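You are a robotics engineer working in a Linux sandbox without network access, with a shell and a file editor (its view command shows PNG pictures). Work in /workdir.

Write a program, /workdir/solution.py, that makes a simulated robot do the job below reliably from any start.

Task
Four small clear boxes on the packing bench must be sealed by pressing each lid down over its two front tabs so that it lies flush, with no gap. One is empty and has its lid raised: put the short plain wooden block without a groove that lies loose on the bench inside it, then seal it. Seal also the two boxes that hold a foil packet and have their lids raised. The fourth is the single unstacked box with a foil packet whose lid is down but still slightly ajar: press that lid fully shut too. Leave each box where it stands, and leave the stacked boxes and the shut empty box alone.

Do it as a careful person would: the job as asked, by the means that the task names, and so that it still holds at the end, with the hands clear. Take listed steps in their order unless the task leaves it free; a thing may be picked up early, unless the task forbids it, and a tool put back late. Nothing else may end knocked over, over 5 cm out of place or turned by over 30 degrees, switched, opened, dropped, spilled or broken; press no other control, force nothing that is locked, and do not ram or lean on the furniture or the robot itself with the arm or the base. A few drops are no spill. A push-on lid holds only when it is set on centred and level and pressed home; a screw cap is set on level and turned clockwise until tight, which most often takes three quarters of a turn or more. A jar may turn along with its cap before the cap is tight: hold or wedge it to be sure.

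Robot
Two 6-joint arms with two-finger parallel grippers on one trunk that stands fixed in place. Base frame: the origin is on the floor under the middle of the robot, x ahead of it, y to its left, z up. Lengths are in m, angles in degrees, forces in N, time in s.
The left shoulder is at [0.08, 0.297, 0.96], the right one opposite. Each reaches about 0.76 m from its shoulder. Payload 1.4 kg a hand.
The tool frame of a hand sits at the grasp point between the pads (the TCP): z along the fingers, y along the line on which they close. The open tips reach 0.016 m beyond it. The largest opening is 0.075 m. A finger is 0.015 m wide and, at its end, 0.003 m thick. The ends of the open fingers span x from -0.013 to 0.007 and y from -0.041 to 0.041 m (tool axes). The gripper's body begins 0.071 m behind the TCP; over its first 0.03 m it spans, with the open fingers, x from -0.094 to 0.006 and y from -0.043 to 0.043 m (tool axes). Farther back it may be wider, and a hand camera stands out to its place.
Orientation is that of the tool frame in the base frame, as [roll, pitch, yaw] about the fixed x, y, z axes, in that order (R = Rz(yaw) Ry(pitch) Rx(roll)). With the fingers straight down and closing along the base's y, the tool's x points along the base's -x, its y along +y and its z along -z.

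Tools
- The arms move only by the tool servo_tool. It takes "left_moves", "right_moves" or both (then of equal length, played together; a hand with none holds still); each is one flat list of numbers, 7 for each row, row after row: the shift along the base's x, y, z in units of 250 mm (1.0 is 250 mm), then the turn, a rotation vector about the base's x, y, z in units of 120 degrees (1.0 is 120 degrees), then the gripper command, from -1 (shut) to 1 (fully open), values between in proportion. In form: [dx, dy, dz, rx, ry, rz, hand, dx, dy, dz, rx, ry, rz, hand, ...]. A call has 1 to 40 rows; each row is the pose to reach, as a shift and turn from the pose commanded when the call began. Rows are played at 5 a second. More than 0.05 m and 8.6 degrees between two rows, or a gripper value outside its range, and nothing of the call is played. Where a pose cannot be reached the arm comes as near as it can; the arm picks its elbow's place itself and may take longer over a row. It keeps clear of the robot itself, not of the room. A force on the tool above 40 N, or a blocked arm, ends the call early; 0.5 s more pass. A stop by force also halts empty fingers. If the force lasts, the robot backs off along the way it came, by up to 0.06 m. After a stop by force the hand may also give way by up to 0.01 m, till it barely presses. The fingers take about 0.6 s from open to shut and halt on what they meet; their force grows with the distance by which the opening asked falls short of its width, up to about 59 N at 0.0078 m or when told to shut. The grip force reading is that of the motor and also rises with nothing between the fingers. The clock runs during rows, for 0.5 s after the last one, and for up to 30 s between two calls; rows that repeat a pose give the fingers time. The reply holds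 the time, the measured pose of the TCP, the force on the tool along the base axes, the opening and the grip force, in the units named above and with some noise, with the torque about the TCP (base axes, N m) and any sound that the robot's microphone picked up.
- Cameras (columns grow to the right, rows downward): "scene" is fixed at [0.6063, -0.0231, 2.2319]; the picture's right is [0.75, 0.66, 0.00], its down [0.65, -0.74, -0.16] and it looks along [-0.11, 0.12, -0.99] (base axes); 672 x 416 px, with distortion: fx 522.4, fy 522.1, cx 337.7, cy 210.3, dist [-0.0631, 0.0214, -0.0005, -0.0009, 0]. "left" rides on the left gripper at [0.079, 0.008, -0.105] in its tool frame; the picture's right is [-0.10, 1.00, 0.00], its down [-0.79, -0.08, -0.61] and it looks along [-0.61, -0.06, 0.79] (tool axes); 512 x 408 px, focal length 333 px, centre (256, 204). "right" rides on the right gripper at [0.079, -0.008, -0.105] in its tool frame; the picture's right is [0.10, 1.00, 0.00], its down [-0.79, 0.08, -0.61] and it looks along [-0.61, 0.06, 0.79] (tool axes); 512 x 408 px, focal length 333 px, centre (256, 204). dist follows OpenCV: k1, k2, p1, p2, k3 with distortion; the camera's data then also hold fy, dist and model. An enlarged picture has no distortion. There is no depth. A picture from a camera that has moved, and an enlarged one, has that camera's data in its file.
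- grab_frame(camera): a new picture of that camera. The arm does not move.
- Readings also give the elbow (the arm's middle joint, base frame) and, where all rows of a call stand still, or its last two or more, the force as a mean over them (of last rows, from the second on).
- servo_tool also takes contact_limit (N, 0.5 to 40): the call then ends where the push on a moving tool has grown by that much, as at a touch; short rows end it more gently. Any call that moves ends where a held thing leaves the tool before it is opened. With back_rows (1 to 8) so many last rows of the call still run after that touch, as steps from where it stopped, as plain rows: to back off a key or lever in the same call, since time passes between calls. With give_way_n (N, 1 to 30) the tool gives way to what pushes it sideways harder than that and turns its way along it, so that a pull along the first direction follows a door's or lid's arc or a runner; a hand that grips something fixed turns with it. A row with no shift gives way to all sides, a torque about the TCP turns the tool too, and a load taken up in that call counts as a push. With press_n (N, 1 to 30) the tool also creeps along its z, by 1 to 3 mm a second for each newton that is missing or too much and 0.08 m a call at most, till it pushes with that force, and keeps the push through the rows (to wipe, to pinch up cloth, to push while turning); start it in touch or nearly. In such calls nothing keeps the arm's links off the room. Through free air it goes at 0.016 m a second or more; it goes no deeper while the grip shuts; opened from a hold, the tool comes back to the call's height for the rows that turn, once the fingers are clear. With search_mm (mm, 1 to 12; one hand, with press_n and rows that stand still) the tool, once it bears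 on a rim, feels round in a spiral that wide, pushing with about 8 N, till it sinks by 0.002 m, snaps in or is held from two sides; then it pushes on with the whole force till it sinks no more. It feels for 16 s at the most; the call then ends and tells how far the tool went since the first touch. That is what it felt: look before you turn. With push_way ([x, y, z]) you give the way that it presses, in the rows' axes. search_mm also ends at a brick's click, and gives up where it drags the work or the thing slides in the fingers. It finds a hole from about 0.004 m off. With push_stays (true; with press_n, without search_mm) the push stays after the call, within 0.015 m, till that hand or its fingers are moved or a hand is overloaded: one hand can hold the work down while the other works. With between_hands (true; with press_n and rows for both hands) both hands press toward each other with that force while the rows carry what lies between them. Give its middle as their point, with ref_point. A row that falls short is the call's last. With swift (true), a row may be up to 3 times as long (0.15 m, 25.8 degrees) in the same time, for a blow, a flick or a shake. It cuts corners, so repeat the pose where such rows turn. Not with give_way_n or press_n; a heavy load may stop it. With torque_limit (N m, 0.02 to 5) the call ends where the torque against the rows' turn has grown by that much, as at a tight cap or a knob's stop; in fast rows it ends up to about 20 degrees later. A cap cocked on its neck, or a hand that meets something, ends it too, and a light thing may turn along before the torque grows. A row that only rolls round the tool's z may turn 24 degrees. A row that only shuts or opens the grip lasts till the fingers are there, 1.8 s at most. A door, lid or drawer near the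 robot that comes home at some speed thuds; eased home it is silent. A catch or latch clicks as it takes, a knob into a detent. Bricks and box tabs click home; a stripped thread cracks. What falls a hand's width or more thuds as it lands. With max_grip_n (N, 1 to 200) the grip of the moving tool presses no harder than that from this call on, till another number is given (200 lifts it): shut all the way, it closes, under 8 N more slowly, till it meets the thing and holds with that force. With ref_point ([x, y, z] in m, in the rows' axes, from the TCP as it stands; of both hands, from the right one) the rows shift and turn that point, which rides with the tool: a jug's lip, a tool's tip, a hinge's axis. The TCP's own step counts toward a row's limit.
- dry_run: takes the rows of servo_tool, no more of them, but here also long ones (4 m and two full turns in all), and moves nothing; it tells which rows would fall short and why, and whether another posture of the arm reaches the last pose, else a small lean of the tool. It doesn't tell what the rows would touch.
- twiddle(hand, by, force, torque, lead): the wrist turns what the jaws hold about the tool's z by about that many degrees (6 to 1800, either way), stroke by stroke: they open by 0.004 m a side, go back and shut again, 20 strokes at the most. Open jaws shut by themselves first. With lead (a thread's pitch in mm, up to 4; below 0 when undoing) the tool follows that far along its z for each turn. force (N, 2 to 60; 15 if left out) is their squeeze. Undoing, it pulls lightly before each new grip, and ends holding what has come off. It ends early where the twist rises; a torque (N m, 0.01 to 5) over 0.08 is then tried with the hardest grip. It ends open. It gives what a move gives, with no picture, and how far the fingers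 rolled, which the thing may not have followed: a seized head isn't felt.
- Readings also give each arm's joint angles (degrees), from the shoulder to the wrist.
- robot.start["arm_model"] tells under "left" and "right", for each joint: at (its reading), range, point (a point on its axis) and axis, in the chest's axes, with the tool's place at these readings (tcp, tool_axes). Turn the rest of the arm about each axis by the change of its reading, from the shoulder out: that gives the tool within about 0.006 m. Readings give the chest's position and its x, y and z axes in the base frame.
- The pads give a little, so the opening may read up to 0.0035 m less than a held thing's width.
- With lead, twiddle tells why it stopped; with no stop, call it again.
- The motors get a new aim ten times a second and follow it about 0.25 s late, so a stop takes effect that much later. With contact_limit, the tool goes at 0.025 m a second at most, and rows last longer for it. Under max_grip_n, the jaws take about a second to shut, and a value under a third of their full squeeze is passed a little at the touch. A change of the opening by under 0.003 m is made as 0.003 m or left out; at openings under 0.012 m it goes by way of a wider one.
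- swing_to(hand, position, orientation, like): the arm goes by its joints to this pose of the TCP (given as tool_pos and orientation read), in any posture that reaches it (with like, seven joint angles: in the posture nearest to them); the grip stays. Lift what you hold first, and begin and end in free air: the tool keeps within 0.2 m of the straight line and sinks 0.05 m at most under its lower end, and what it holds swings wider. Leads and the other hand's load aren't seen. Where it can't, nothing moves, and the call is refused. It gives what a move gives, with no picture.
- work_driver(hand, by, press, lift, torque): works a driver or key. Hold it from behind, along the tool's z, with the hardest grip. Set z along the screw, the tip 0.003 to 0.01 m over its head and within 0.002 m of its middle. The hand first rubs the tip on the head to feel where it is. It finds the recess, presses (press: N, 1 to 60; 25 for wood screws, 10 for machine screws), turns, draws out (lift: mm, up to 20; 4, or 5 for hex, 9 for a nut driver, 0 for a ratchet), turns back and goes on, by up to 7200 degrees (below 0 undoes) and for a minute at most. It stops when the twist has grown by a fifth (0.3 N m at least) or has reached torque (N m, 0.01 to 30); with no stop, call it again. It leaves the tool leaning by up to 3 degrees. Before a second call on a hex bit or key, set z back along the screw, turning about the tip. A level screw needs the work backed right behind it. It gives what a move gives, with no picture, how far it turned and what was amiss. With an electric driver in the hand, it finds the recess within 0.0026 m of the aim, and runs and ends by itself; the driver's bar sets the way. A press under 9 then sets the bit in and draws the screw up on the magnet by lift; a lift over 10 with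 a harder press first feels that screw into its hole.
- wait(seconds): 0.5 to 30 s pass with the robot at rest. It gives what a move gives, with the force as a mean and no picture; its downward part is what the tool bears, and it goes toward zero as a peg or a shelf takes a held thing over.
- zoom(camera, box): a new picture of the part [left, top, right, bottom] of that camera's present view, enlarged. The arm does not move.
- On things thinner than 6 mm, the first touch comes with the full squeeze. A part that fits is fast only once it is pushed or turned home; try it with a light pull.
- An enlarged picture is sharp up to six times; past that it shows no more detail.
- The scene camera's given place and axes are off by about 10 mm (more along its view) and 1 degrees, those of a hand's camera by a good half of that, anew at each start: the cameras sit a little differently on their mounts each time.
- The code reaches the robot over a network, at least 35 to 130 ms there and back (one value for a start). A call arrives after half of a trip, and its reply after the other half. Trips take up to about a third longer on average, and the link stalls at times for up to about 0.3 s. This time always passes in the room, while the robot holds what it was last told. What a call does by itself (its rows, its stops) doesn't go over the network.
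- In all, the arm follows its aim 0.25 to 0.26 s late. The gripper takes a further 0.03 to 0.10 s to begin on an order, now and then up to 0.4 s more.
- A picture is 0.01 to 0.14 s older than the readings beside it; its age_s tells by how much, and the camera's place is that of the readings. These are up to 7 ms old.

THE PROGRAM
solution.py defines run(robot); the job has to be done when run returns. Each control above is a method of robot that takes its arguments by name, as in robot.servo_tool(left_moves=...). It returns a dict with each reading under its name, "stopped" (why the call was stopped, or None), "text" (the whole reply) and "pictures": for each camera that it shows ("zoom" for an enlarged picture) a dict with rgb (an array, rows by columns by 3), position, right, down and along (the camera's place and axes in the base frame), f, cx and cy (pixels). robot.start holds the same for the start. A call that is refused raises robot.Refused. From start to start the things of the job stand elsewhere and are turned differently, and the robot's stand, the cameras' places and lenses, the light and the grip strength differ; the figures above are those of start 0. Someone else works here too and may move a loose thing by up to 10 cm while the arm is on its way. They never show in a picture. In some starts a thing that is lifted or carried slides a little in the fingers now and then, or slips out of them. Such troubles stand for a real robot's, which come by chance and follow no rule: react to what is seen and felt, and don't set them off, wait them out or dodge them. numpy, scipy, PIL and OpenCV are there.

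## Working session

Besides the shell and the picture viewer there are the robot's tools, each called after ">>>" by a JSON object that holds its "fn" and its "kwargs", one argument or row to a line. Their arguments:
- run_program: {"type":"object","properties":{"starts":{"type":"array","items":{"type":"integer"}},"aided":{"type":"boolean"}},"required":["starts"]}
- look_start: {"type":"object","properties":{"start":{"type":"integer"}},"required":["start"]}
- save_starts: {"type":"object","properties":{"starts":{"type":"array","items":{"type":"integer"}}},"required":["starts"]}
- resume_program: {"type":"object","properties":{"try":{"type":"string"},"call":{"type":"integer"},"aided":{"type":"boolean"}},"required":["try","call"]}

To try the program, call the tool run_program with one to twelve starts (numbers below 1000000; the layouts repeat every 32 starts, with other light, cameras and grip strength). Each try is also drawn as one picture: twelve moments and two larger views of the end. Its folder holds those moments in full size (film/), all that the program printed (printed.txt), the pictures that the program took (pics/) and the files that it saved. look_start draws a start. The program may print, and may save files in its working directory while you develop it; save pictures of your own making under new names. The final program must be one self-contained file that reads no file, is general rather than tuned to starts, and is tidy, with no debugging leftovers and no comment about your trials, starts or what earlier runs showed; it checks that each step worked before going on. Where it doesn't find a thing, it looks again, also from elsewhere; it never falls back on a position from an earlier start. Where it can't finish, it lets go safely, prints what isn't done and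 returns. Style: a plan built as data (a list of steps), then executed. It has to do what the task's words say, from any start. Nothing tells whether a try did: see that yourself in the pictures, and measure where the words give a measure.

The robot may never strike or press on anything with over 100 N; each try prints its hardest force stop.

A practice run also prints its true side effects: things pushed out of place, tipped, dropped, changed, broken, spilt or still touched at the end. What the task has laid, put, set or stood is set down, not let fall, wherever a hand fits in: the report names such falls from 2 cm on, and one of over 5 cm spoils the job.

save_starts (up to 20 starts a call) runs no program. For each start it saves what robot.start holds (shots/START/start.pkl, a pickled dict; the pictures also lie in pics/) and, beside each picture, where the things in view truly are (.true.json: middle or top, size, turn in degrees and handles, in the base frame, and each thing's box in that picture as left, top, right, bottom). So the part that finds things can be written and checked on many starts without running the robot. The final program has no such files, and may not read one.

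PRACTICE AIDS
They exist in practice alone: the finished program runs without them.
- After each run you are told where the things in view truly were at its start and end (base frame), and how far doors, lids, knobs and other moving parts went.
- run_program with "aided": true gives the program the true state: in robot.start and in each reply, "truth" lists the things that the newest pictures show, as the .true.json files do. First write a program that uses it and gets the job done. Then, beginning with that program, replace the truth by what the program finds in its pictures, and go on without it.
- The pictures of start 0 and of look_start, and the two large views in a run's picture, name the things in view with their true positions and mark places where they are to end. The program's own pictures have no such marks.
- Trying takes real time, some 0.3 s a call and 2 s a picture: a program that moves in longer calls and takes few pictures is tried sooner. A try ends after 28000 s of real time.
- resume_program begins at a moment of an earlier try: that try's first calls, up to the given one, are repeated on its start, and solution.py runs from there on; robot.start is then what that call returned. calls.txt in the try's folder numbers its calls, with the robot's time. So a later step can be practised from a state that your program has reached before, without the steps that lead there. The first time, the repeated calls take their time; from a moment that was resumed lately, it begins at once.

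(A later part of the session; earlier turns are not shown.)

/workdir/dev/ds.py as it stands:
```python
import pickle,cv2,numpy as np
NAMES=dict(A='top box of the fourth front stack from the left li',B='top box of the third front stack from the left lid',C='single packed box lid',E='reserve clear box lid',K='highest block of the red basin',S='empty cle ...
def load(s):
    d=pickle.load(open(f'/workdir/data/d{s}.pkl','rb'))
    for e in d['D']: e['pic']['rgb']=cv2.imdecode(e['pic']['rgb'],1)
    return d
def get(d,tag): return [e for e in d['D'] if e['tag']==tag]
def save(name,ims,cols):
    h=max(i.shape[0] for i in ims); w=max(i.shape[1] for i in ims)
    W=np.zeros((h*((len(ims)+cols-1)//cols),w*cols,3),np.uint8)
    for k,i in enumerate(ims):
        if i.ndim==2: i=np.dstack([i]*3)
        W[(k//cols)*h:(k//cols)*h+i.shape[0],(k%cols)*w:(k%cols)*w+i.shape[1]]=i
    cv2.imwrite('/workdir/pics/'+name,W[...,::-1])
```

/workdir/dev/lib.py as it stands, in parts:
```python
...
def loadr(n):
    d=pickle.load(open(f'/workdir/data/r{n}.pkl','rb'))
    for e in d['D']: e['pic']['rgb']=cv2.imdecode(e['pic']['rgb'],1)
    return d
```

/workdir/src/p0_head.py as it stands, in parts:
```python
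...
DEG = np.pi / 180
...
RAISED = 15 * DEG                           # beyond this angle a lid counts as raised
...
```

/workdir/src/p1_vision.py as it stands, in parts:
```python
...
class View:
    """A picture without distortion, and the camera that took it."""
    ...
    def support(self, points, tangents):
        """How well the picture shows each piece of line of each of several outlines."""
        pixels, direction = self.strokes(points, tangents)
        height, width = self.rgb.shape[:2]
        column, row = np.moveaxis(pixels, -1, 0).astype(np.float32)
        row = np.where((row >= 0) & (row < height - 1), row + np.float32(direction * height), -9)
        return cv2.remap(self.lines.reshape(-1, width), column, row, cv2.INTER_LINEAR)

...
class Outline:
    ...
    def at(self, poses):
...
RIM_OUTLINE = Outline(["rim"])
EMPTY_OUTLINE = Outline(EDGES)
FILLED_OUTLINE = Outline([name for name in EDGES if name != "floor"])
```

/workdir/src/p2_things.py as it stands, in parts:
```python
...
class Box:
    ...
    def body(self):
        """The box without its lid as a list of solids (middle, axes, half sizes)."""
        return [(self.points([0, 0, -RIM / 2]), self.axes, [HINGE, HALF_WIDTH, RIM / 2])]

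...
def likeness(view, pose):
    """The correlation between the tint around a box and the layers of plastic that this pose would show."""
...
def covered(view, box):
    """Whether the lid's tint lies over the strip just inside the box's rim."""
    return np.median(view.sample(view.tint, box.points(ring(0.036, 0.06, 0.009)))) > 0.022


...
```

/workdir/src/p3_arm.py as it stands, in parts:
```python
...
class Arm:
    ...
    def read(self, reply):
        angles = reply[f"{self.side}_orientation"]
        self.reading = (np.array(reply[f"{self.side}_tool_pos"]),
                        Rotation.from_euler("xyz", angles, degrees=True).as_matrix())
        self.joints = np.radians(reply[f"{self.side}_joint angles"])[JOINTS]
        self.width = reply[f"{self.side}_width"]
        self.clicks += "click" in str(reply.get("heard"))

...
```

```bash
cd /workdir && cat src/p3_arm.py src/p4_plan.py
```

```text
# ---------------------------------------------------------------- the arms

OPEN, SHUT = 0.075, 0.0                     # openings of the fingers
TIP = np.array([0.0, 0.0, 0.016])           # the fingertips in tool axes
SAFE_HEIGHT = BENCH + 0.175                 # above this a hand clears all that stands on the bench
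JOINTS = [0, 1, 3, 4, 5, 6]                 # the joints that move, of the seven that are read
STIFFNESS = np.array([80.0, 80, 80, 10, 10, 10])                    # N m per radian
FRICTION = np.array([0, 0.7, 0.5, 0, 0, 0]) * DEG                   # lag before a joint bears a load
OVER_FINGERS = [106, 0, 406, 239]           # the part of a hand camera's picture that is enlarged
ROBOT_BODY = [([0.06, 0, 0.83], [0.105, 0.43, 0.029]),              # middle and half sizes of the deck
              ([0.06, 0.3, 0.93], [0.055, 0.055, 0.07]),            # and of the arms' feet on it
              ([0.06, -0.3, 0.93], [0.055, 0.055, 0.07])]


def hand_balls(opening):
    """Balls (x, y, z, radius in tool axes) that fill the fingers, the gripper's body and its camera."""
    balls = []
    for z, radius in ((0.014, 0.002), (0.002, 0.003), (-0.011, 0.004), (-0.024, 0.006),
                      (-0.04, 0.009), (-0.06, 0.012)):
        for x, side in product(np.linspace(0.006 - radius, 0.8 * z - 0.018 + radius, 3), (-1, 1)):
            balls.append((x, side * (opening / 2 + radius), z, radius))
    balls += [(x, y, -0.086, 0.017) for x in (-0.079, -0.044, -0.009) for y in (-0.038, 0, 0.038)]
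    balls += [(-0.044, 0, -0.125, 0.04), (-0.044, 0, -0.175, 0.055),
              (0.03, 0, -0.125, 0.012), (0.085, 0, -0.12, 0.025)]
    return np.array(balls)


def clearance(position, axes, balls, solids):
    """The least distance between balls that ride with the tool and the solids, for one pose or many."""
    centres = position[..., None, :] + balls[:, :3] @ axes.swapaxes(-1, -2)
    least = np.inf
    for middle, solid_axes, half in solids:
        if np.max(abs((position - middle) @ solid_axes) - half, axis=-1).min() > 0.2:
            continue
        beyond = abs((centres - middle) @ solid_axes) - half
        distance = np.linalg.norm(np.maximum(beyond, 0), axis=-1) + np.minimum(beyond.max(-1), 0)
        least = np.minimum(least, (distance - balls[:, 3]).min(-1))
    return least


def lowest(position, axes, opening=OPEN):
    """The height of the hand's lowest point."""
    balls = hand_balls(opening)
    return position[..., 2] + (axes[..., 2, :] @ balls[:, :3].T - balls[:, 3]).min(-1)


def overhead(position, axes):
    """The same pose, raised as far as needed to clear everything on the bench."""
    return position + UP * max(0, SAFE_HEIGHT - lowest(position, axes)), axes


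class Linkage:
    """Kinematics of an arm: a turntable, three parallel joints, a side bend and a roll."""

    def __init__(self, model, chest):
        self.home = np.radians(model["at"])[JOINTS]
        self.limits = np.radians(model["range"])[JOINTS]
        self.points = np.array(model["point"])[JOINTS] + chest
        self.ways = unit(np.array(model["axis"])[JOINTS])
        self.tcp = np.array(model["tcp"]) + chest
        self.tool = turn(turn_of(np.transpose(model["tool_axes"])))
        self.base, shoulder, elbow, wrist, bend, roll = self.points
        outward = unit(np.cross(self.ways[1], UP))
        knuckle = bend + self.ways[4] * ((roll - bend) @ self.ways[4])
        self.shoulder = np.array([(shoulder - self.base) @ outward, shoulder[2]])
        self.lengths = [np.hypot(link @ outward, link[2])
                        for link in np.diff([shoulder, elbow, wrist, knuckle], axis=0)]
        self.hand = self.tool.T @ (self.tcp - knuckle)
        self.signs = np.sign([self.ways[0, 2], 1, 1, 1, self.ways[4] @ outward, self.ways[5] @ self.tool[:, 2]])
        self.zeros = np.zeros(6)
        self.zeros = self.home - self.inverse(self.tcp, self.tool)
        self.limits[2, 0] = self.zeros[2] + 8 * DEG         # the elbow is never quite stretched

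    def forward(self, joints):
        position, axes = self.tcp, self.tool
        for point, rotation in zip(self.points[::-1], turn(self.ways * (joints - self.home)[:, None])[::-1]):
            position, axes = point + rotation @ (position - point), rotation @ axes
        return position, axes

    def inverse(self, position, axes):
        """The joint angles for one pose or many; the elbow is straight where it is out of reach."""
        upper, fore, last = self.lengths
        knuckle = position - axes @ self.hand
        dx, dy = np.moveaxis(knuckle - self.base, -1, 0)[:2]
        swing = np.arctan2(dy, dx)
        local = turn(-swing[..., None] * UP) @ axes
        pitch = np.arctan2(local[..., 0, 2], local[..., 2, 2]) % (2 * np.pi)
        side = np.arcsin(np.clip(local[..., 1, 2], -1, 1))
        roll = np.arctan2(local[..., 1, 0], local[..., 1, 1])
        out = np.hypot(dx, dy) - self.shoulder[0] - last * np.sin(pitch)
        rise = knuckle[..., 2] - self.shoulder[1] - last * np.cos(pitch)
        elbow = np.arccos(np.clip((out ** 2 + rise ** 2 - upper ** 2 - fore ** 2) / (2 * upper * fore), -1, 1))
        lift = np.arctan2(out, rise) - np.arctan2(fore * np.sin(elbow), upper + fore * np.cos(elbow))
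        return self.zeros + self.signs * np.stack([swing, lift, elbow, pitch - lift - elbow, side, roll], -1)

    def jacobian(self, joints, point):
        """How a point that rides with the tool shifts (three rows) and turns (three rows) with each joint."""
        position, axes = self.forward(joints)
        columns = []
        for nudge in 1e-4 * np.eye(6):
            moved, turned = self.forward(joints + nudge)
            rotation = turned @ axes.T
            columns.append(np.r_[moved + rotation @ (point - position) - point, turn_of(rotation)] / 1e-4)
        return np.transpose(columns)


class HandCamera:
    """A hand's camera; where it really sits on its mount is read off the open fingers."""

    # A finger's edge as the camera sees it, in tool axes: up the outside and down the pad.
    FINGER = np.array([[6.5, 53.5, -34], [6.5, 44.6, -11.4], [6.5, 40.3, 14.5], [6.5, 39.0, 16],
                       [5.6, 37.5, 16], [-4.3, 37.5, 16], [-24, 37.5, -8.5]]) / 1000

    def __init__(self, picture, position, axes):
        self.mount = View(picture)
        self.mount.position = axes.T @ (self.mount.position - position)
        self.mount.axes = axes.T @ self.mount.axes
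        self.shift = np.zeros(3)
        self.brightness = 0

    def calibrate(self, rgb):
        self.brightness = self.brightness + np.log(np.float32(rgb).mean(2) + 40)
        brightness = cv2.GaussianBlur(self.brightness, (0, 0), 1.0)
        edge = np.concatenate([np.linspace(a, b, 2 + int(np.linalg.norm(b - a) / 0.002), endpoint=False)
                               for a, b in zip(self.FINGER, self.FINGER[1:])])

        def contrast(shifts):
            total = 0
            for side in (-1, 1):
                pixels = self.mount.project(edge * [1, side, 1] - shifts[:, None])
                outward = unit(np.gradient(pixels, axis=1))[..., ::-1] * [-side, side]
                outside, inside = (cv2.remap(brightness, np.float32(pixels + gap * outward), None, cv2.INTER_LINEAR)
                                   for gap in (2, -2))
                total = total + (outside - inside).mean(1)
            return total

        self.shift = maximise(contrast, self.shift, [0.005] * 3, 600, 10)[1]


class Arm:
    """One arm.  Its poses are true ones: what it has learnt of its joints' errors is allowed for."""

    def __init__(self, robot, side):
        self.robot, self.side = robot, side
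        self.linkage = Linkage(robot.start["arm_model"][side], robot.start["chest position"])
        self.clicks = 0
        self.read(robot.start)
        self.ordered, self.ordered_pose, self.opening = self.joints, self.reading, OPEN
        self.camera = HandCamera(robot.start["pictures"][side], *self.reading)
        self.errors = np.zeros(9)           # of the six joints' zeros and of the arm's place
        spread = np.r_[np.array([1.2, 0.7, 2, 2, 2, 2]) * DEG, 0.015, 0.015, 0.005]
        true_at_home = np.eye(9)
        true_at_home[6:, :6] = -self.linkage.jacobian(self.joints, self.reading[0])[:3]
        self.doubt = true_at_home @ np.diag(spread ** 2) @ true_at_home.T
        self.place = None                   # "parked", or the box that it has just looked at
        self.trail = []                     # the joint angles that it has gone through

    def read(self, reply):
        angles = reply[f"{self.side}_orientation"]
        self.reading = (np.array(reply[f"{self.side}_tool_pos"]),
                        Rotation.from_euler("xyz", angles, degrees=True).as_matrix())
        self.joints = np.radians(reply[f"{self.side}_joint angles"])[JOINTS]
        self.width = reply[f"{self.side}_width"]
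        self.clicks += "click" in str(reply.get("heard"))

    def pose(self, joints=None):
        position, axes = self.linkage.forward((self.joints if joints is None else joints) + self.errors[:6])
        return position + self.errors[6:], axes

    def tip(self):
        position, axes = self.pose()
        return position + axes @ TIP

    def holds_block(self):
        return self.opening == SHUT and 0.016 < self.width < 0.03

    def solve(self, position, axes):
        return self.linkage.inverse(position - self.errors[6:], axes) - self.errors[:6]

    def margin(self, position, axes):
        """How far the joints stay from their limits; negative where a pose is out of reach."""
        joints, (low, high) = self.solve(position, axes), self.linkage.limits.T
        truly_bent = joints[..., 2] + self.errors[2] - low[2]
        return np.minimum(np.minimum(joints - low, high - joints).min(-1), truly_bent)

    def knuckle(self, position, axes):
        """Where the wrist bends aside, and the normal of the arm's plane through that point."""
        knuckle = position - axes @ self.linkage.hand
        return knuckle, unit(np.cross(UP, knuckle - self.errors[6:] - self.linkage.base))

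    def room(self, position, axes, balls, solids):
        """The clearance from the solids and the robot of the hand and of the wrist's motor beside it."""
        shift = self.pose()[0] - self.reading[0]
        solids = solids + [(middle + shift, np.eye(3), half) for middle, half in ROBOT_BODY]
        knuckle, normal = self.knuckle(position, axes)
        motor = knuckle + 0.06 * unit(np.cross(axes[..., 2], normal))
        return np.minimum(clearance(position, axes, balls, solids),
                          clearance(motor, axes, np.array([[0, 0, 0, 0.047]]), solids))

    def aim(self, position, axes):
        """The joint angles for a pose; the hand is tilted outward where it does not reach otherwise."""
        tilts = np.arange(0, 60) * DEG
        tilted = turn(tilts[:, None] * unit(np.cross(position - self.linkage.base, UP))) @ axes
        ease = np.minimum(self.margin(position, tilted), 1.5 * DEG) - 0.05 * tilts
        return self.solve(position, tilted[ease.argmax()])

    def leverage(self, point):
        """How a point that rides with the tool moves with each of the arm's errors."""
        return np.c_[self.linkage.jacobian(self.joints + self.errors[:6], point - self.errors[6:]), np.eye(6, 3)]

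    def uncertainty(self, point, noise):
        """How far off the place and turn of a thing may seem when seen from the present pose."""
        leverage = self.leverage(point)
        return np.sqrt(np.diag(leverage @ self.doubt @ leverage.T) + noise ** 2)

    def learn(self, point, discrepancy, noise):
        """Kalman update from a thing that seems to lie off by discrepancy; gives the part now explained."""
        leverage = self.leverage(point)
        gain = self.doubt @ leverage.T @ np.linalg.inv(leverage @ self.doubt @ leverage.T + np.diag(noise ** 2))
        self.errors = self.errors - gain @ discrepancy
        self.doubt = self.doubt - gain @ leverage @ self.doubt
        return leverage @ gain @ discrepancy

    def look(self, sharp=False):
        """A picture of the hand's camera, with the place and axes that the camera truly has."""
        view = View(self.robot.grab_frame(camera=self.side)["pictures"][self.side])
        mount = self.camera.mount
        if self.width > OPEN - 0.001:
            self.camera.calibrate(view.rgb)
        if sharp:
            view.paste(View(self.robot.zoom(camera=self.side, box=OVER_FINGERS)["pictures"]["zoom"]))
        axes = turn(turn_of(view.axes @ mount.axes.T))
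        settled = view.position - axes @ mount.position, axes
        self.joints = self.joints + wrap(self.linkage.inverse(*settled) - self.linkage.inverse(*self.reading))
        self.reading = settled
        position, axes = self.pose()
        view.position, view.axes = position + axes @ (mount.position + self.camera.shift), axes @ mount.axes
        return view

    def follow(self, waypoints, speed=0.2, opening=None, pause=0):
        """Go through the given joint angles; raises Trouble where the robot cuts the move short."""
        self.opening = self.opening if opening is None else opening
        self.place = None
        low, high = self.linkage.limits.T
        waypoints = np.clip(waypoints, low + 0.5 * DEG, high - 0.5 * DEG)
        path = []
        for start, end in zip([self.ordered, *waypoints], waypoints):
            poses = [self.linkage.forward(joints) for joints in np.linspace(start, end, 5)]
            shift, angle = 4 * np.max([apart(*pair) for pair in zip(poses, poses[1:])], axis=0)
            path += list(np.linspace(start, end, int(max(5 * shift / speed, angle / (7.5 * DEG))) + 2)[1:])
        path += path[-1:] * pause
        for first in range(0, len(path), 40):
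            moves = []
            for joints in path[first:first + 40]:
                position, axes = self.linkage.forward(joints)
                moves += [*(position - self.ordered_pose[0]) / 0.25,
                          *turn_of(axes @ self.ordered_pose[1].T) / (120 * DEG), 2 * self.opening / OPEN - 1]
            reply = self.robot.servo_tool(**{f"{self.side}_moves": [float(value) for value in moves]})
            self.read(reply)
            if reply["stopped"] or "out of reach" in reply["text"]:
                self.give_up(reply["stopped"] or "out of reach")
            self.ordered, self.ordered_pose = joints, (position, axes)
            self.trail += path[first:first + 40]

    def give_up(self, reason):
        """After a move that was cut short, the next one counts from where the arm has got to."""
        self.ordered, self.ordered_pose = self.joints, self.reading
        raise Trouble(f"the {self.side} arm did not finish its move ({reason})")

    def straight(self, *corners):
        """Poses along straight lines between the given ones; the hand turns as suits its joints."""
        poses = []
        for start, end in zip(corners, corners[1:]):
            first, last = self.aim(*start), self.aim(*end)
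            count = 1 + int(max(apart(start, end)[0] / 0.018, abs(last - first).max() / (5 * DEG)))
            poses += [(start[0] + share * (end[0] - start[0]), self.pose(first + share * (last - first))[1])
                      for share in np.arange(1, count + 1) / count]
        return poses

    def glide(self, *poses, speed=0.1, opening=None):
        """Go in straight lines through the given poses."""
        self.follow([self.aim(*pose) for pose in self.straight(self.pose(self.ordered), *poses)], speed, opening)

    def edge_to(self, position, axes):
        """A short move that makes up for the lag of the joints, as it was at the end of the last one."""
        lag = np.clip(self.ordered - self.joints, -2.5 * DEG, 2.5 * DEG)
        self.follow([self.aim(position, axes) + lag], 0.05, pause=1)

    def grip(self, opening):
        self.follow([self.ordered], opening=opening, pause=3)

    def rise(self):
        pose = self.pose(self.ordered)
        if lowest(*pose) < SAFE_HEIGHT - 0.01:
            self.glide(overhead(*pose), speed=0.2)

    def travel(self, position, axes, opening):
        """Go up, then across by the joints, to the safe height over a pose."""
        self.rise()
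        first, last = self.ordered, self.aim(*overhead(position, axes))
        shares = np.linspace(0, 1, 2 + int(abs(last - first).max() / (12 * DEG)))[1:]
        self.follow([self.aim(*overhead(*self.pose(first + share * (last - first)))) for share in shares],
                    opening=opening, pause=2)
        if np.any(apart(self.ordered_pose, self.reading) > np.array([0.025, 4 * DEG])):
            self.give_up("it came to rest elsewhere")

    def park(self):
        """Fold the arm away to its own side, out of the overhead camera's view of the bench."""
        if self.place != "parked":
            swing = turn(UP * np.sign(self.linkage.base[1]) * 85 * DEG)
            self.travel(self.linkage.base + swing @ [0.24, 0, 0.14], swing @ turn([0, 160 * DEG, 0]), OPEN)
            self.place = "parked"


# ---------------------------------------------------------------- choosing poses

IMPOSSIBLE = 1000.0                         # the cost of a pose that is out of reach
AROUND_BLOCK, OFF_BLOCK = 0.048, 0.036      # openings to take the block and to let it go
SWEEP_RADIUS = 0.084                        # from the hinge to where a raised lid is pushed over
AHEAD_OF_FINGERS = [0, -0.27, 1]            # the middle of a hand camera's free view, in its axes
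CARRY_HEIGHT = BENCH + RIM + 0.02           # of the block's lowest corner


@dataclass
class Choice:
    cost: float
    position: np.ndarray
    axes: np.ndarray
    detail: object = None

    def pose(self, shift=0.0):
        if self.cost >= IMPOSSIBLE:
            raise Trouble("it is out of reach")
        return self.position + shift, self.axes


def cheapest(costs, positions, axes, details=None):
    best = int(np.argmin(costs))
    return Choice(costs[best], positions[best], axes[best], None if details is None else details[best])


def options(*values):
    """All combinations of the values, as one array for each."""
    return np.array(list(product(*values)), float).T


def pointing(arm, target, tilt, lean, roll):
    """Tool axes that point down, tilted away from the arm's base, leant aside and rolled (degrees)."""
    angles = np.column_stack([180 - tilt, lean, roll])
    return turn(UP * bearing(target - arm.linkage.base)) @ Rotation.from_euler("YXZ", angles, degrees=True).as_matrix()


def strain(arm, position, axes, opening, solids):
    """The cost of coming near a joint's limit, the bench or a solid."""
    margin = arm.margin(position, axes)
    gap = np.minimum(arm.room(position, axes, hand_balls(opening), solids),
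                     lowest(position, axes, opening) - BENCH + 0.009)
    return (np.square(np.clip(6 - margin / DEG, 0, 6) / 3) + IMPOSSIBLE * (margin < 0)
            + np.square(np.maximum(0.012 - gap, 0) / 0.005))


def effort(arm, position, axes):
    return np.linalg.norm(arm.solve(position, axes) - arm.joints, axis=-1) / (150 * DEG)


def choose_lookout(arm, box, used=(), distance=0.25):
    """A pose from which the hand's camera sees a box steeply from the front, and not along a used way."""
    tilt, lean, roll = options(range(-15, 75, 5), range(-45, 46, 15), range(-110, 111, 10))
    axes, mount = pointing(arm, box.middle, tilt, lean, roll), arm.camera.mount
    ways = axes @ unit(mount.axes @ AHEAD_OF_FINGERS)
    position = box.middle - axes @ mount.position
    distance = np.maximum((SAFE_HEIGHT - lowest(position, axes)) / np.maximum(-ways[:, 2], 0.1), distance)
    position = position - distance[:, None] * ways
    cost = np.arccos(ways @ box.axes @ unit([0.45, 0, -1])) / (20 * DEG) + distance / 0.06
    cost += strain(arm, position, axes, OPEN, []) + effort(arm, position, axes)
    cost += sum(5 * (ways @ way > np.cos(15 * DEG)) for way in used)
    return cheapest(cost, position, axes, ways)


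def choose_sweep(arm, box, solids):
    """A pose with the shut fingertips behind a raised lid; the detail is their place along the hinge."""
    choices = []
    tilt, lean, roll = options(range(-10, 65, 5), range(-30, 31, 15), range(-105, 106, 15))
    axes = pointing(arm, box.middle, tilt, lean, roll)
    for sideways, gap in product((-0.045, 0, 0.045), (0.018, 0.028, 0.04)):
        behind, *on_the_way = (box.on_lid(angle, SWEEP_RADIUS, sideways, above) - axes @ TIP
                               for angle, above in ((box.lid, gap), (50 * DEG, 0), (15 * DEG, 0)))
        cost = np.hypot(tilt, lean) / 30 + abs(sideways) / 0.04 + gap / 0.02 + effort(arm, behind, axes)
        cost += strain(arm, behind - 0.004 * box.axes[:, 0], axes, SHUT, solids + box.cover())
        cost += sum(strain(arm, position, axes, SHUT, solids + box.body()) for position in on_the_way)
        choices.append(cheapest(cost, behind, axes, [sideways] * len(cost)))
    return min(choices, key=lambda choice: choice.cost)


def choose_press(arm, box, radius, solids):
    """A steep pose with the shut fingertips on the lid, at about the given distance from the hinge.

    The fingertips are kept near the arm's own plane, so that the push does not work the box sideways.
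    """
    tilt, lean, roll, sideways, nearer = options(range(0, 84, 2), range(-15, 16, 3), range(-105, 106, 15),
                                                 (-0.02, 0, 0.02), (0, 0.006))
    axes = pointing(arm, box.middle, tilt, lean, roll)
    spot = box.on_lid(box.lid, radius) + np.column_stack([-nearer, sideways]) @ box.axes[:, :2].T
    position = spot - axes @ TIP
    knuckle, normal = arm.knuckle(position, axes)
    off_plane = np.sum(normal * (spot - knuckle), axis=1)
    cost = tilt / 15 + abs(lean) / 20 + abs(sideways) / 0.04 + nearer / 0.004 + effort(arm, position, axes)
    cost += 1.5 * (1 - abs(axes[:, :, 0] @ box.axes[:, 1])) + abs(off_plane) * tilt
    cost += strain(arm, position - 0.003 * UP, axes, SHUT, [])
    few = np.argsort(cost)[:2000]
    cost = cost[few] + strain(arm, position[few] - 0.003 * UP, axes[few], SHUT, solids + box.body())
    return cheapest(cost, position[few], axes[few])


def choose_laying(arm, box, held, solids, most_turn=np.pi):
    """The pose that lays the held block (given in tool axes) on a box's floor, leaning away from the lid."""
    end, lean, skew, back = options((-90, 90), range(10, 55, 5), range(-20, 21, 10), (-0.014, -0.007, 0, 0.007, 0.014))
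    lying = box.axes @ Rotation.from_euler("ZYZ", np.column_stack([skew, -lean, end]), degrees=True).as_matrix()
    corners = CORNERS @ lying.swapaxes(1, 2) @ box.axes
    middle = box.points(np.column_stack([back, 0 * back, 0.004 - RIM - corners[..., 2].min(1)]))
    axes = lying @ held.axes.T
    position = middle - axes @ held.middle
    solids = solids + box.walls() + box.cover()
    room = HINGE - 0.008 - abs(back) - corners[..., 0].max(1)
    cost = lean / 30 + abs(skew) / 20 + np.square(np.maximum(0.018 - room, 0) / 0.005)
    cost += strain(arm, position, axes, OFF_BLOCK, solids) + strain(arm, position + 0.04 * UP, axes, OFF_BLOCK, solids)
    cost += IMPOSSIBLE * (np.linalg.norm(turn_of(axes @ arm.pose()[1].T), axis=1) > most_turn)
    return cheapest(cost + 0.5 * effort(arm, position, axes), position, axes)


def carrying(held, position, axes, lift=0.0):
    """The same pose, at the height at which the held block clears a rim."""
    return position + UP * (CARRY_HEIGHT + lift - (position + held.corners @ axes.T)[:, 2].min()), axes


def choose_route(arm, box, held, start, goal, solids):
    """The poses that carry the held block to just in front of its goal, as low as the lids around allow."""
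    block = [[*held.middle + along * held.axes[:, 0], 0.016] for along in np.linspace(-0.036, 0.036, 5)]
    balls = np.r_[hand_balls(BLOCK[1]), block]
    padded = [(middle, axes, np.add(half, 0.018)) for middle, axes, half in solids + box.cover()]
    routes = []
    for ahead, lift, turn_first in product((0.03, 0.05, 0.08), (0, 0.02, 0.045, 0.12), (0, 1)):
        front = goal[0] - ahead * box.axes[:, 0], goal[1]
        way = arm.straight(start, *turn_first * [((start[0] + front[0]) / 2, goal[1])], front)
        way = [carrying(held, *pose, lift) for pose in (start, *way)]
        gaps = arm.room(*map(np.array, zip(*way)), balls, padded)
        tightness = np.square(np.maximum(0.012 - gaps[1:].min(), 0) / 0.006)
        routes.append((tightness + lift / 0.015 + ahead / 0.1 - turn_first / 2, way))
    return min(routes, key=lambda route: route[0])[1]


def backing_off(axes):
    """The way back from a grasp that keeps the block in the hand camera's view."""
    return axes @ [0.3, 0, -1]


def choose_grasp(arm, block, box, solids):
    """A grasp across the block that also suits laying it in the box; the detail is the block in tool axes."""
    choices = []
    end, lean, aside = options((0, 180), range(-30, 31, 5), (-0.007, 0, 0.007))
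    lying = block.axes @ Rotation.from_euler("ZX", np.column_stack([end, lean]), degrees=True).as_matrix()
    offsets = np.outer(aside, block.axes[:, 1]) + np.outer(0.012 * abs(np.sin(lean * DEG)), UP)
    for pitch, along in product(np.arange(-40, 41, 10) * DEG, (-0.014, 0, 0.014)):
        in_hand = turn([0, np.pi - pitch, 0]).T
        held = Block(TIP - in_hand @ [along, 0, 0.005 * (1 + abs(np.sin(pitch))) - BLOCK[2] / 2], in_hand)
        axes = lying @ in_hand.T
        position = block.middle - axes @ held.middle + offsets
        hover = position + 0.05 * backing_off(axes)
        around = solids + box.walls() + box.cover()
        cost = abs(pitch) / (25 * DEG) + abs(along) / 0.006 + np.square(lean / 12) + abs(aside) / 0.004
        cost += effort(arm, position, axes) + choose_laying(arm, box, held, solids).cost
        cost += strain(arm, position, axes, AROUND_BLOCK, around)
        cost += strain(arm, position + 0.04 * UP, axes, BLOCK[1], around)
        cost += sum(strain(arm, hover + rise * UP, axes, OPEN, around) for rise in (0, 0.05))
        choices.append(cheapest(cost, position, axes, [held] * len(cost)))
    return min(choices, key=lambda choice: choice.cost)
```

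```bash
cd /workdir && cat dev/faults.py dev/harness.py dev/sum.sh dev/lib.py; sed -n 150,260p runs/022_start43/log.txt | cut -c1-200; ls runs/022_start43/pics | head -80
```

```text
# ======== FAULT INJECTION (aided practice only)
_run2=run
def run(robot):
    K=[t for t in robot.start['truth'] if t['name']==_N['K']][0]['centre']
    table={(.433,-.137):'drop.4',(.228,-.192):'drop.85',(.474,-.178):'block',(.52,-.271):'boxes',(.229,-.111):'deck',(.291,-.182):'drop1',(.53,-.17):'drop.7',(.296,-.11):'late'}
    F=min(table,key=lambda k:np.hypot(k[0]-K[0],k[1]-K[1])); F=table[F]; _print('FAULT',F); once=set()
    def first(k):
        n=k not in once; once.add(k); return n
    G=globals()
    if F.startswith('drop'):
        cr=choose_route
        def route(arm,*a):
            way=cr(arm,*a)
            if first('d'):
                k=max(1,int(len(way)*float(F[4:]))); arm.glide(*way[:k]); arm.grip(.034); arm.grip(SHUT); log('DROPPED'); return way[k-1:]
            return way
        G['choose_route']=route
    if F=='block':
        def after(o,job,arm):
            if first('b'): job.block=Block(job.block.middle+[-.03,-.09,0],turn(UP*.5)@job.block.axes); log('BELIEF MOVED')
        _wrap(Job,'sight_block',after)
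    if F=='boxes':
        def after(o,job,*a,**k):
            if first('s'):
                for b,s,y in zip(job.boxes.values(),([0,-.09,0],[-.08,0,0],[.05,.05,0],[-.04,.03,0]),(.2,-.2,.1,-.3)): b.middle=b.points(s); b.yaw+=y
                job.block=Block(job.block.middle+[-.07,.07,0],job.block.axes)
        _wrap(Job,'search',after)
        def after2(o,job,box):
            for b in job.boxes.values():
                if not b.clicked and first(id(b)): b.middle=b.points([-.04,.06,0]); b.yaw+=.2; log('BELIEF MOVED',nm(b)); break
        _wrap(Job,'press_lid',after2)
    if F=='late':
        def after(o,job,arm,box):
            if first((nm(box))): box.middle=box.points({'E':[-.05,0,0],'B':[.05,.02,0],'A':[-.05,.03,0],'C':[-.05,0,0]}[nm(box)]); log('BELIEF MOVED')
        _wrap(Job,'inspect',after)
    if F=='deck':
        ra=Job.reach_around
        def reach(job,arm,p,R): return ra(job,arm,p-[.05*first('r'),0,0],R)
        Job.reach_around=reach
    _run2(robot)

# ======== DEV HARNESS
import pickle, time, traceback
np.set_printoptions(precision=3,suppress=True,linewidth=250)
_N=dict(A='top box of the fourth front stack from the left li',B='top box of the third front stack from the left lid',C='single packed box lid',E='reserve clear box lid',K='highest block of the red basin')
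_STOP=0; _C=[]; _TT={}; _D=[]; _LOG=open('log.txt','w'); _S={}; _T=[0]
def log(*a): print('%5.1f'%_T[0],*a,file=_LOG,flush=True)
def mm(v): return np.round(np.asarray(v)*1000).astype(int)
def dg(v): return np.round(np.asarray(v)/DEG,1)
def tx(k):
    t=_TT.get(_N[k])
    if not t: return None
    back=np.cross(unit(t['axis']),UP); return np.r_[np.array(t['pivot'])-.052*back,0,0,bearing(back),np.radians(t['now'])]
def nm(box):
    c=[k for k in 'ABCE' if tx(k) is not None and np.linalg.norm((tx(k)[:3]-box.middle)[:2])<.1]; return c[0] if c else '?'
class _R:
    def __init__(s,r): s.r=r; s.start=r.start; s.Refused=r.Refused; s.keep(r.start)
    def keep(s,o):
        _T[0]=o.get('t',_T[0]); _S['last']=o
        for t in o.get('truth',[]):
            k=t['name']+('#top' if 'top' in t else ''); old=_TT.get(k); f='pivot' if 'pivot' in t else 'centre'
            if k in _N.values():
                ref=_S.setdefault('ref'+k,t[f]); _S.setdefault('first'+k,t)
                if np.linalg.norm(np.array(ref)-t[f])>.0025: log('   MOVED',[a for a in _N if _N[a]==k][0],mm(np.array(t[f])-ref),'z',t[f][2]); _S['ref'+k]=t[f]
            if old and 'now' in t and k in _N.values() and abs(t['now']-old['now'])>.6: log('   LID',[a for a in _N if _N[a]==k][0],old['now'],'->',t['now'])
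            _TT[k]=t
        if o.get('heard') or o.get('stopped'): log('   HEARD',o.get('heard'),'STOP',o.get('stopped'))
    def __getattr__(s,n):
        def f(**kw):
            t0=time.time(); o=getattr(s.r,n)(**kw); s.keep(o)
            _C.append((n,kw,{k:v for k,v in o.items() if k not in('pictures','truth')},time.time()-t0))
            ex=[l for l in o.get('text','').split('\n') if l.strip() and 'joints allow' not in l and not l.startswith(('t:','left_','right_','chest','heard','stops so','stopped in'))]
            if ex and n=='servo_tool': log('   TEXT',' | '.join(ex)[:400])
            if _STOP and o.get('t',0)>_STOP: raise KeyboardInterrupt
            return o
        return f
def _pic(v): return dict(rgb=cv2.imencode('.png',v.rgb)[1],position=v.position,right=v.axes[:,0],down=v.axes[:,1],along=v.axes[:,2],f=v.focal,cx=v.centre[0]+.5,cy=v.centre[1]+.5)
def _wrap(owner,name,after):
    f=owner[name] if isinstance(owner,dict) else getattr(owner,name)
    def g(*a,**k):
        o=f(*a,**k); after(o,*a,**k); return o
    if isinstance(owner,dict): owner[name]=g
    else: setattr(owner,name,staticmethod(g) if isinstance(owner.__dict__[name],staticmethod) else g)
def _fit(o,view,box,doubt):
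    k=nm(box); _D.append(dict(tag='look'+k,pic=_pic(view),box=dict(vars(box)),doubt=doubt,x=o[1].copy(),sc=o[0],true=None if k=='?' else tx(k)))
    fb=Box(o[1][:3],o[1][5],0); rg=ring(.036,.06,.009)
    log('fit',k,'tint %.3f'%np.median(view.sample(view.tint,fb.points(rg))),'%.2f'%o[0],'d',mm(o[1][:3]-box.middle),dg(o[1][3:6]-[0,0,box.yaw]),'lid',dg(o[1][6]),'dist %.2f'%np.linalg.norm(view.position-box.middle),'dep %.0f'%(np.arcsin(unit(view.position-box.middle)[2])/DEG))
_wrap(globals(),'fit_box',_fit)
def _ins(o,job,arm,box,*a,**kw):
    k=nm(box); log('  insp',arm.side,'err',None if k=='?' else (mm(box.middle-tx(k)[:3]),float(dg(wrap(box.yaw-tx(k)[5]))),float(dg(tx(k)[6]))),'dq',dg(arm.errors[:6]),mm(arm.errors[6:]),'mount',mm(arm.camera.shift))
_wrap(Job,'inspect',_ins)
def _fb(o,view):
    t=_TT.get(_N['K']); _D.append(dict(tag='top' if view.rgb.shape[1]>1000 else 'blocks',pic=_pic(view),true=t,TT=dict(_TT)))
    log('blocks',[(mm(b.middle-(t['centre'] if t else 0)).tolist(),float(dg(wrap(bearing(b.axes[:,0])-(t['yaw']*DEG if t else 0),np.pi))),round(float(b.misfit)*1000,1)) for b in o])
_wrap(globals(),'find_blocks',_fb)
_wrap(globals(),'find_boxes',lambda o,v:[log('box',nm(b),b.middle,dg(wrap(b.yaw)),dg(b.lid),'%.2f'%b.score,b.foil,'%.2f'%crowding(v,b)) for b in o[:7]])
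_wrap(Job,'sight_held',lambda o,arm,view,held:log('held',mm(o.middle),'change',mm(o.middle-held.middle),dg(turn_of(o.axes@held.axes.T)),'misfit %.1f'%(o.misfit*1000),'w',arm.width))
_wrap(Arm,'edge_to',lambda o,a,p,R:log('  edge',a.side,p,'off',mm(a.pose()[0]-p),dg(turn_of(a.pose()[1]@R.T)),'tilt %.0f'%(np.arccos(min(1,-R[2,2]))/DEG),'lag',dg(a.ordered-a.joints),'F',_S['last'].get(a.side+'_force')))
def _fol(o,a,w,speed=.2,*x,**k):
    if speed==.235: log('  push tip',mm(a.tip()),'q',dg(a.joints),'lag',dg(a.ordered-a.joints),'F',_S['last'].get(a.side+'_force'),[float(dg(tx(k)[6])) for k in 'EBAC' if tx(k) is not None])
_wrap(Arm,'follow',_fol)
_wrap(globals(),'shift_of_box',lambda o,view,box:log('shift',None if o is None else mm(o@box.axes)) or _D.append(dict(tag='close'+nm(box),pic=_pic(view),box=dict(vars(box)),true=tx(nm(box)) if nm(box)!='?' else None)))
_wrap(globals(),'refit_block',lambda o,view,b,*a:(_D.append(dict(tag='refit',pic=_pic(view),block=dict(vars(b)),args=a)),log('refit',o and (mm(o.middle-b.middle),round(o.misfit*1000,2)))))
_run=run; _print=print
def run(robot):
    t=time.time(); c=time.process_time()
    def pr(*a,**k):
        if 'file' in k: return _print(*a,**k)
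        log('>>',*a)
        if a[0]!='done:': _print(*a)
    globals()['print']=pr
    try: _run(_R(robot))
    except BaseException: _print(traceback.format_exc()[-700:])
    _print('END',{k:(float(dg(tx(k)[6])),int(1000*np.linalg.norm(np.array(_TT[_N[k]]['pivot'])-_S['first'+_N[k]]['pivot']))) for k in 'EBAC' if tx(k) is not None})
    pickle.dump(dict(D=_D,TT=_TT,C=_C),open('data.pkl','wb')); _print('real %.0f cpu %.0f'%(time.time()-t,time.process_time()-c))
#!/bin/sh
# summary of run $1
cd /workdir; for d in runs/$1_start*; do s=${d##*start}; cp $d/data.pkl data/r$1_$s.pkl; echo "== $s"; grep "TEXT\|MOVED [A-E]\|STOP s\|could not\|NOT DONE\|refit None" $d/log.txt | cut -c1-170; grep "MOVED K" $d/log.txt | awk '{printf "%s:%s ",$1,$NF}'; echo; grep " fit " $d/log.txt | awk '{printf "%s %s(%s) ",$3,$6,$5}'; echo;  grep LID $d/log.txt | awk '{printf "%s:%s ",$3,$NF}'; echo "pushes $(grep -c push $d/log.txt)"; done
import glob,sys
sys.path.insert(0,'/workdir/dev')
for f in sorted(glob.glob('/workdir/src/p*.py')): exec(compile(open(f).read(),f,'exec'))
from ds import *
np.set_printoptions(precision=3,suppress=True,linewidth=200)
def true_x(d,k):
    t=d['TT'][NAMES[k]]; back=np.cross(unit(t['axis']),UP)
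    return np.r_[np.array(t['pivot'])-.052*back,0,0,np.arctan2(back[1],back[0]),np.radians(t['now'])]
def draw(v,x,im=None,sc=1,O=None,col=(255,0,0)):
    if im is None: im=cv2.resize(v.rgb,None,fx=sc,fy=sc,interpolation=cv2.INTER_CUBIC)
    O=O or FILLED_OUTLINE
    for p,l in zip((v.project(O.at(x[None])[0][0])+.5)*sc-.5,O.on_lid): cv2.circle(im,tuple(np.round(p).astype(int).tolist()),1 if sc>1 else 0,(0,160,255) if l else col,-1)
    return im
def top0(tiles,res=.0012):
    pos=np.array(tiles[0]['position']); x0,x1,y0,y1=.08,1.1,-.7,.8
    w,h=int((y1-y0)/res),int((x1-x0)/res)
    v=View(dict(rgb=np.zeros((h,w,3),np.uint8),position=pos,right=[0,-1,0],down=[-1,0,0],along=[0,0,-1],f=(pos[2]-.787)/res,cx=(y1-pos[1])/res,cy=(x1-pos[0])/res))
    for t in tiles: cv2.warpPerspective(t['rgb'],v.matrix()@np.linalg.inv(View(t).matrix()),(w,h),v.rgb,cv2.INTER_LINEAR,cv2.BORDER_TRANSPARENT)
    return v
def loadr(n):
    d=pickle.load(open(f'/workdir/data/r{n}.pkl','rb'))
    for e in d['D']: e['pic']['rgb']=cv2.imdecode(e['pic']['rgb'],1)
    return d
308.4 shift [-5 -1  0]
310.2   edge left [0.734 0.339 0.92 ] off [-1  0 -9] [ 0.1 -0.2  0. ] tilt 40 lag [ 0.1  0.8 -1.2  0.6 -0.   0. ] F [-5.4, 0.1, -1.1]
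311.6   edge left [0.734 0.339 0.89 ] off [0 0 3] [ 0.1 -0.1  0. ] tilt 40 lag [ 0.1  1.1 -1.1  0.3 -0.2  0. ] F [1.3, 1.4, 1.1]
320.3 fit C tint -0.005 0.09 d [12  7  0] [ 0.2 -0.3  0.2] lid 3.8 dist 0.32 dep 71
320.3 fit C tint -0.017 0.23 d [1 4 1] [ 0. -0.  0.] lid 61.5 dist 0.32 dep 71
320.3   insp left err (array([-69, -27,  -3]), 0.6, 3.8) dq [-0.2  0.3  0.3 -0.1  1.4  1.6] [-3 13 -2] mount [  3 -10   1]
320.3 >> could not press home the lid of the ajar box: the lid is still raised
328.1 box ? [0.415 0.377 0.787] 126.0 3.8 0.88 False 0.00
328.1 box B [0.43  0.024 0.787] 39.0 3.8 0.85 True 0.00
328.1 box E [ 0.589 -0.128  0.787] 39.0 3.8 0.83 True 0.00
328.1 box A [0.309 0.208 0.787] 39.0 3.8 0.79 True 0.00
328.1 box C [0.751 0.327 0.787] 33.0 3.8 0.76 True 0.00
328.1 box ? [0.091 0.522 0.787] 141.0 3.8 0.42 False 0.45
328.1 box ? [0.854 0.505 0.798] -141.7 83.2 0.38 True 0.67
328.1 blocks []
338.1 fit C tint -0.020 0.23 d [-44 -13   0] [0.1 0.1 1.6] lid 64.7 dist 0.33 dep 67
338.1   insp left err (array([-66, -27,  -3]), 0.5, 3.8) dq [-0.2  0.3  0.3 -0.2  1.4  1.5] [-3 15 -2] mount [  3 -10   1]
343.4 shift [-4  4  0]
344.9   edge left [0.731 0.343 0.92 ] off [2 0 6] [ 0.1 -0.8  0. ] tilt 40 lag [ 0.1  0.7 -0.1  0.2  0.2 -0.1] F [-5.2, -1.2, 1.1]
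346.5   edge left [0.731 0.343 0.89 ] off [ -4   0 -20] [-0.2  1.7  0.1] tilt 40 lag [ 0.2 -0.1 -1.8  1.2  0.1 -0.2] F [9.4, 2.1, -0.4]
355.0 fit C tint -0.005 0.09 d [13  5 -4] [ 0.3 -0.2  0.1] lid 3.8 dist 0.32 dep 71
355.0 fit C tint -0.017 0.24 d [ 12 -13   1] [ 0.3  0.1 -0. ] lid 61.7 dist 0.32 dep 71
355.0   insp left err (array([-63, -38,  -3]), 0.5, 3.8) dq [-0.3  0.4  0.2 -0.1  1.3  1.5] [-5 15 -2] mount [  3 -10   1]
355.0 >> could not press home the lid of the ajar box: the lid is still raised
363.0 box ? [0.415 0.377 0.787] 126.0 3.8 0.88 False 0.00
363.0 box B [0.43  0.024 0.787] 39.0 3.8 0.85 True 0.00
363.0 box E [ 0.589 -0.128  0.787] 39.0 3.8 0.83 True 0.00
363.0 box A [0.309 0.208 0.787] 39.0 3.8 0.79 True 0.00
363.0 box C [0.751 0.327 0.787] 33.0 3.8 0.76 True 0.00
363.0 box ? [0.091 0.522 0.787] 141.0 3.8 0.42 False 0.45
363.0 box ? [0.854 0.506 0.796] -141.8 82.6 0.39 True 0.67
363.0 blocks []
373.1 fit C tint -0.019 0.23 d [-44 -10  -1] [-0.1  0.2  1.5] lid 64.2 dist 0.33 dep 66
373.1   insp left err (array([-66, -25,  -4]), 0.4, 3.8) dq [-0.3  0.4  0.2 -0.2  1.3  1.3] [-5 16 -2] mount [  3 -10   1]
378.4 shift [-5  3  0]
380.1   edge left [0.731 0.343 0.92 ] off [ -2   0 -11] [ 0.   0.5 -0. ] tilt 40 lag [ 0.1 -0.4  0.5 -0.4 -0.  -0. ] F [2.3, 0.2, -0.4]
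381.3   edge left [0.731 0.343 0.89 ] off [-2  0 -7] [0.  1.  0.1] tilt 40 lag [ 0.1 -1.3  1.4 -1.4 -0.2  0.1] F [6.8, 0.9, -0.4]
389.8 fit C tint -0.001 0.07 d [28 13 -4] [ 0.3 -0.7  0.6] lid 3.8 dist 0.32 dep 71
389.8 fit C tint -0.017 0.23 d [ 10 -11   2] [-0.2  0.1 -0.1] lid 61.4 dist 0.32 dep 71
389.8   insp left err (array([-64, -35,  -2]), 0.3, 3.8) dq [-0.3  0.5  0.1 -0.1  1.3  1.3] [-7 17 -2] mount [  3 -10   1]
389.8 >> could not press home the lid of the ajar box: the lid is still raised
397.7 >> done: clear the hands
397.7 >> NOT DONE: press home the lid of the ajar box
000_left.json
000_left.png
000_right.json
000_right.png
000_scene.json
000_scene.png
004_zoom.json
004_zoom.png
005_zoom.json
005_zoom.png
006_zoom.json
006_zoom.png
007_zoom.json
007_zoom.png
008_zoom.json
008_zoom.png
009_zoom.json
009_zoom.png
010_zoom.json
010_zoom.png
011_zoom.json
011_zoom.png
012_zoom.json
012_zoom.png
015_right.json
015_right.png
016_zoom.json
016_zoom.png
019_right.json
019_right.png
020_zoom.json
020_zoom.png
023_right.json
023_right.png
026_zoom.json
026_zoom.png
027_zoom.json
027_zoom.png
028_zoom.json
028_zoom.png
029_zoom.json
029_zoom.png
030_zoom.json
030_zoom.png
031_zoom.json
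031_zoom.png
032_zoom.json
032_zoom.png
033_zoom.json
033_zoom.png
034_zoom.json
034_zoom.png
037_right.json
037_right.png
038_zoom.json
038_zoom.png
041_right.json
041_right.png
044_right.json
044_right.png
050_right.json
050_right.png
054_right.json
054_right.png
056_right.json
056_right.png
059_right.json
059_right.png
069_right.json
069_right.png
070_zoom.json
070_zoom.png
074_right.json
074_right.png
081_right.json
081_right.png
082_zoom.json
082_zoom.png
087_right.json
087_right.png
```

```bash
cd /workdir && ls data | tr '\n' ' '; cat > dev/t_body.py <<'E'
exec(open('/workdir/dev/lib.py').read())
import os
rows=[]
for f in sorted(glob.glob('/workdir/data/r0[12]*_*.pkl')):
    n=os.path.basename(f)[1:-4]
    if n<'016': continue
    try: d=loadr(n)
    except Exception as e: print(n,e); continue
    for e in d['D']:
        if not e['tag'].startswith('look'): continue
        v=View(e['pic']); x=e['x']; O=FILLED_OUTLINE if e['box']['foil'] else EMPTY_OUTLINE
        s=v.support(*O.at(x[None]))[0]
        rim=v.support(*RIM_OUTLINE.at(x[None]))[0].mean()
        t=e['true']; ok=None if t is None else (abs(x[6]-t[6])<.2)
        rows.append((n,e['tag'][4:],x[6]>RAISED,ok,round(e['sc'],2),round(float(s[~O.on_lid].mean()),2),round(float(s[O.on_lid].mean()),2),round(float(rim),2),round(likeness(v,x),2),round(x[6]/DEG),bool(covered(v,Box(x[:3],*x[5:])))))
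pickle.dump(rows,open('/workdir/data/body.pkl','wb'))
for raised in (True,False):
  for ok in (True,False,None):
    R=[r for r in rows if r[2]==raised and r[3]==ok]
    if R:
        a=np.array([r[4:10] for r in R],float); print('raised',raised,'ok',ok,len(R)); print(np.percentile(a,[0,3,10,50,90,100],axis=0))
        if ok is False:
            for r in R: print('   ',r)
E
python dev/t_body.py 2>&1 | sed 's/np\.[a-zA-Z_0-9]*//g'
```

```text
d0.pkl d15.pkl d21.pkl d22.pkl d3.pkl d35.pkl d46.pkl d54.pkl d9.pkl r006 r007 r012_22.pkl r012_4.pkl r013_4.pkl r014_22.pkl r014_25.pkl r014_3.pkl r014_9.pkl r015_3.pkl r015_9.pkl r016_12.pkl r016_31.pkl r016_67.pkl r016_86.pkl r017_118.pkl r017_32.pkl r017_53.pkl r017_57.pkl r017_62.pkl r017_63.pkl r020_150.pkl r020_40.pkl r020_49.pkl r020_56.pkl r020_60.pkl r020_89.pkl r021_1281.pkl r021_12813.pkl r021_2562.pkl r021_320020.pkl r021_64015.pkl r021_7687.pkl raised True ok True 70
[[ 0.15   0.17   0.13   0.14   0.34  79.   ]
 [ 0.272  0.27   0.26   0.323  0.451 79.   ]
 [ 0.32   0.309  0.27   0.38   0.49  80.   ]
 [ 0.39   0.44   0.32   0.5    0.65  84.   ]
 [ 0.45   0.611  0.381  0.55   0.75  85.   ]
 [ 0.49   0.65   0.41   0.58   0.87  89.   ]]
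raised True ok False 13
[[ 0.11   0.13   0.03   0.05  -0.06  47.   ]
 [ 0.11   0.148  0.03   0.075 -0.06  47.   ]
 [ 0.114  0.192  0.03   0.126 -0.05  48.2  ]
 [ 0.18   0.31   0.09   0.34   0.04  75.   ]
 [ 0.248  0.358  0.264  0.488  0.386 85.6  ]
 [ 0.25   0.37   0.33   0.52   0.42  90.   ]]
    ('016_12', 'E', , , (0.21), 0.34, 0.1, 0.28, (0.37), 53, True)
    ('016_12', 'B', , , (0.14), 0.29, 0.09, 0.25, (-0.06), 80, True)
    ('016_12', 'A', , , (0.16), 0.31, 0.06, 0.44, (-0.01), 76, True)
    ('016_31', 'E', , , (0.15), 0.28, 0.03, 0.12, (0.04), 72, True)
    ('016_31', 'B', , , (0.13), 0.29, 0.03, 0.36, (-0.06), 84, True)
    ('016_31', 'A', , , (0.11), 0.13, 0.11, 0.05, (0.23), 90, False)
    ('016_31', 'A', , , (0.24), 0.18, 0.33, 0.15, (0.42), 69, True)
    ('016_67', 'E', , , (0.25), 0.34, 0.16, 0.35, (0.33), 47, True)
    ('016_67', 'B', , , (0.21), 0.24, 0.29, 0.34, (0.28), 58, True)
    ('016_67', 'A', , , (0.18), 0.36, 0.07, 0.52, (0.02), 76, True)
    ('016_86', 'E', , , (0.25), 0.37, 0.14, 0.34, (0.39), 47, True)
    ('016_86', 'B', , , (0.11), 0.33, 0.03, 0.29, (-0.01), 86, True)
    ('016_86', 'A', , , (0.18), 0.35, 0.07, 0.5, (0.01), 75, True)
raised True ok None 29
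[[ 0.33   0.36   0.25   0.43   0.43  79.   ]
 [ 0.338  0.36   0.292  0.438  0.464 79.   ]
 [ 0.35   0.368  0.3    0.458  0.558 80.   ]
 [ 0.41   0.48   0.34   0.48   0.71  84.   ]
 [ 0.46   0.61   0.392  0.53   0.77  85.   ]
 [ 0.48   0.63   0.45   0.54   0.78  85.   ]]
raised False ok True 64
[[0.19  0.09  0.29  0.03  0.65  4.   ]
 [0.25  0.11  0.32  0.099 0.698 4.   ]
 [0.273 0.13  0.35  0.143 0.723 4.   ]
 [0.315 0.18  0.41  0.21  0.8   4.   ]
 [0.37  0.307 0.46  0.32  0.88  4.   ]
 [0.45  0.39  0.49  0.4   0.92  4.   ]]
raised False ok False 1
[[0.32 0.51 0.13 0.54 0.01 4.  ]
 [0.32 0.51 0.13 0.54 0.01 4.  ]
 [0.32 0.51 0.13 0.54 0.01 4.  ]
 [0.32 0.51 0.13 0.54 0.01 4.  ]
 [0.32 0.51 0.13 0.54 0.01 4.  ]
 [0.32 0.51 0.13 0.54 0.01 4.  ]]
    ('017_118', 'E', , , (0.32), 0.51, 0.13, 0.54, (0.01), 4, False)
raised False ok None 25
[[0.24  0.11  0.3   0.1   0.67  4.   ]
 [0.254 0.132 0.307 0.1   0.692 4.   ]
 [0.26  0.144 0.328 0.124 0.714 4.   ]
 [0.3   0.21  0.4   0.23  0.79  4.   ]
 [0.356 0.246 0.426 0.33  0.876 4.   ]
 [0.39  0.38  0.48  0.38  0.91  4.   ]]
```

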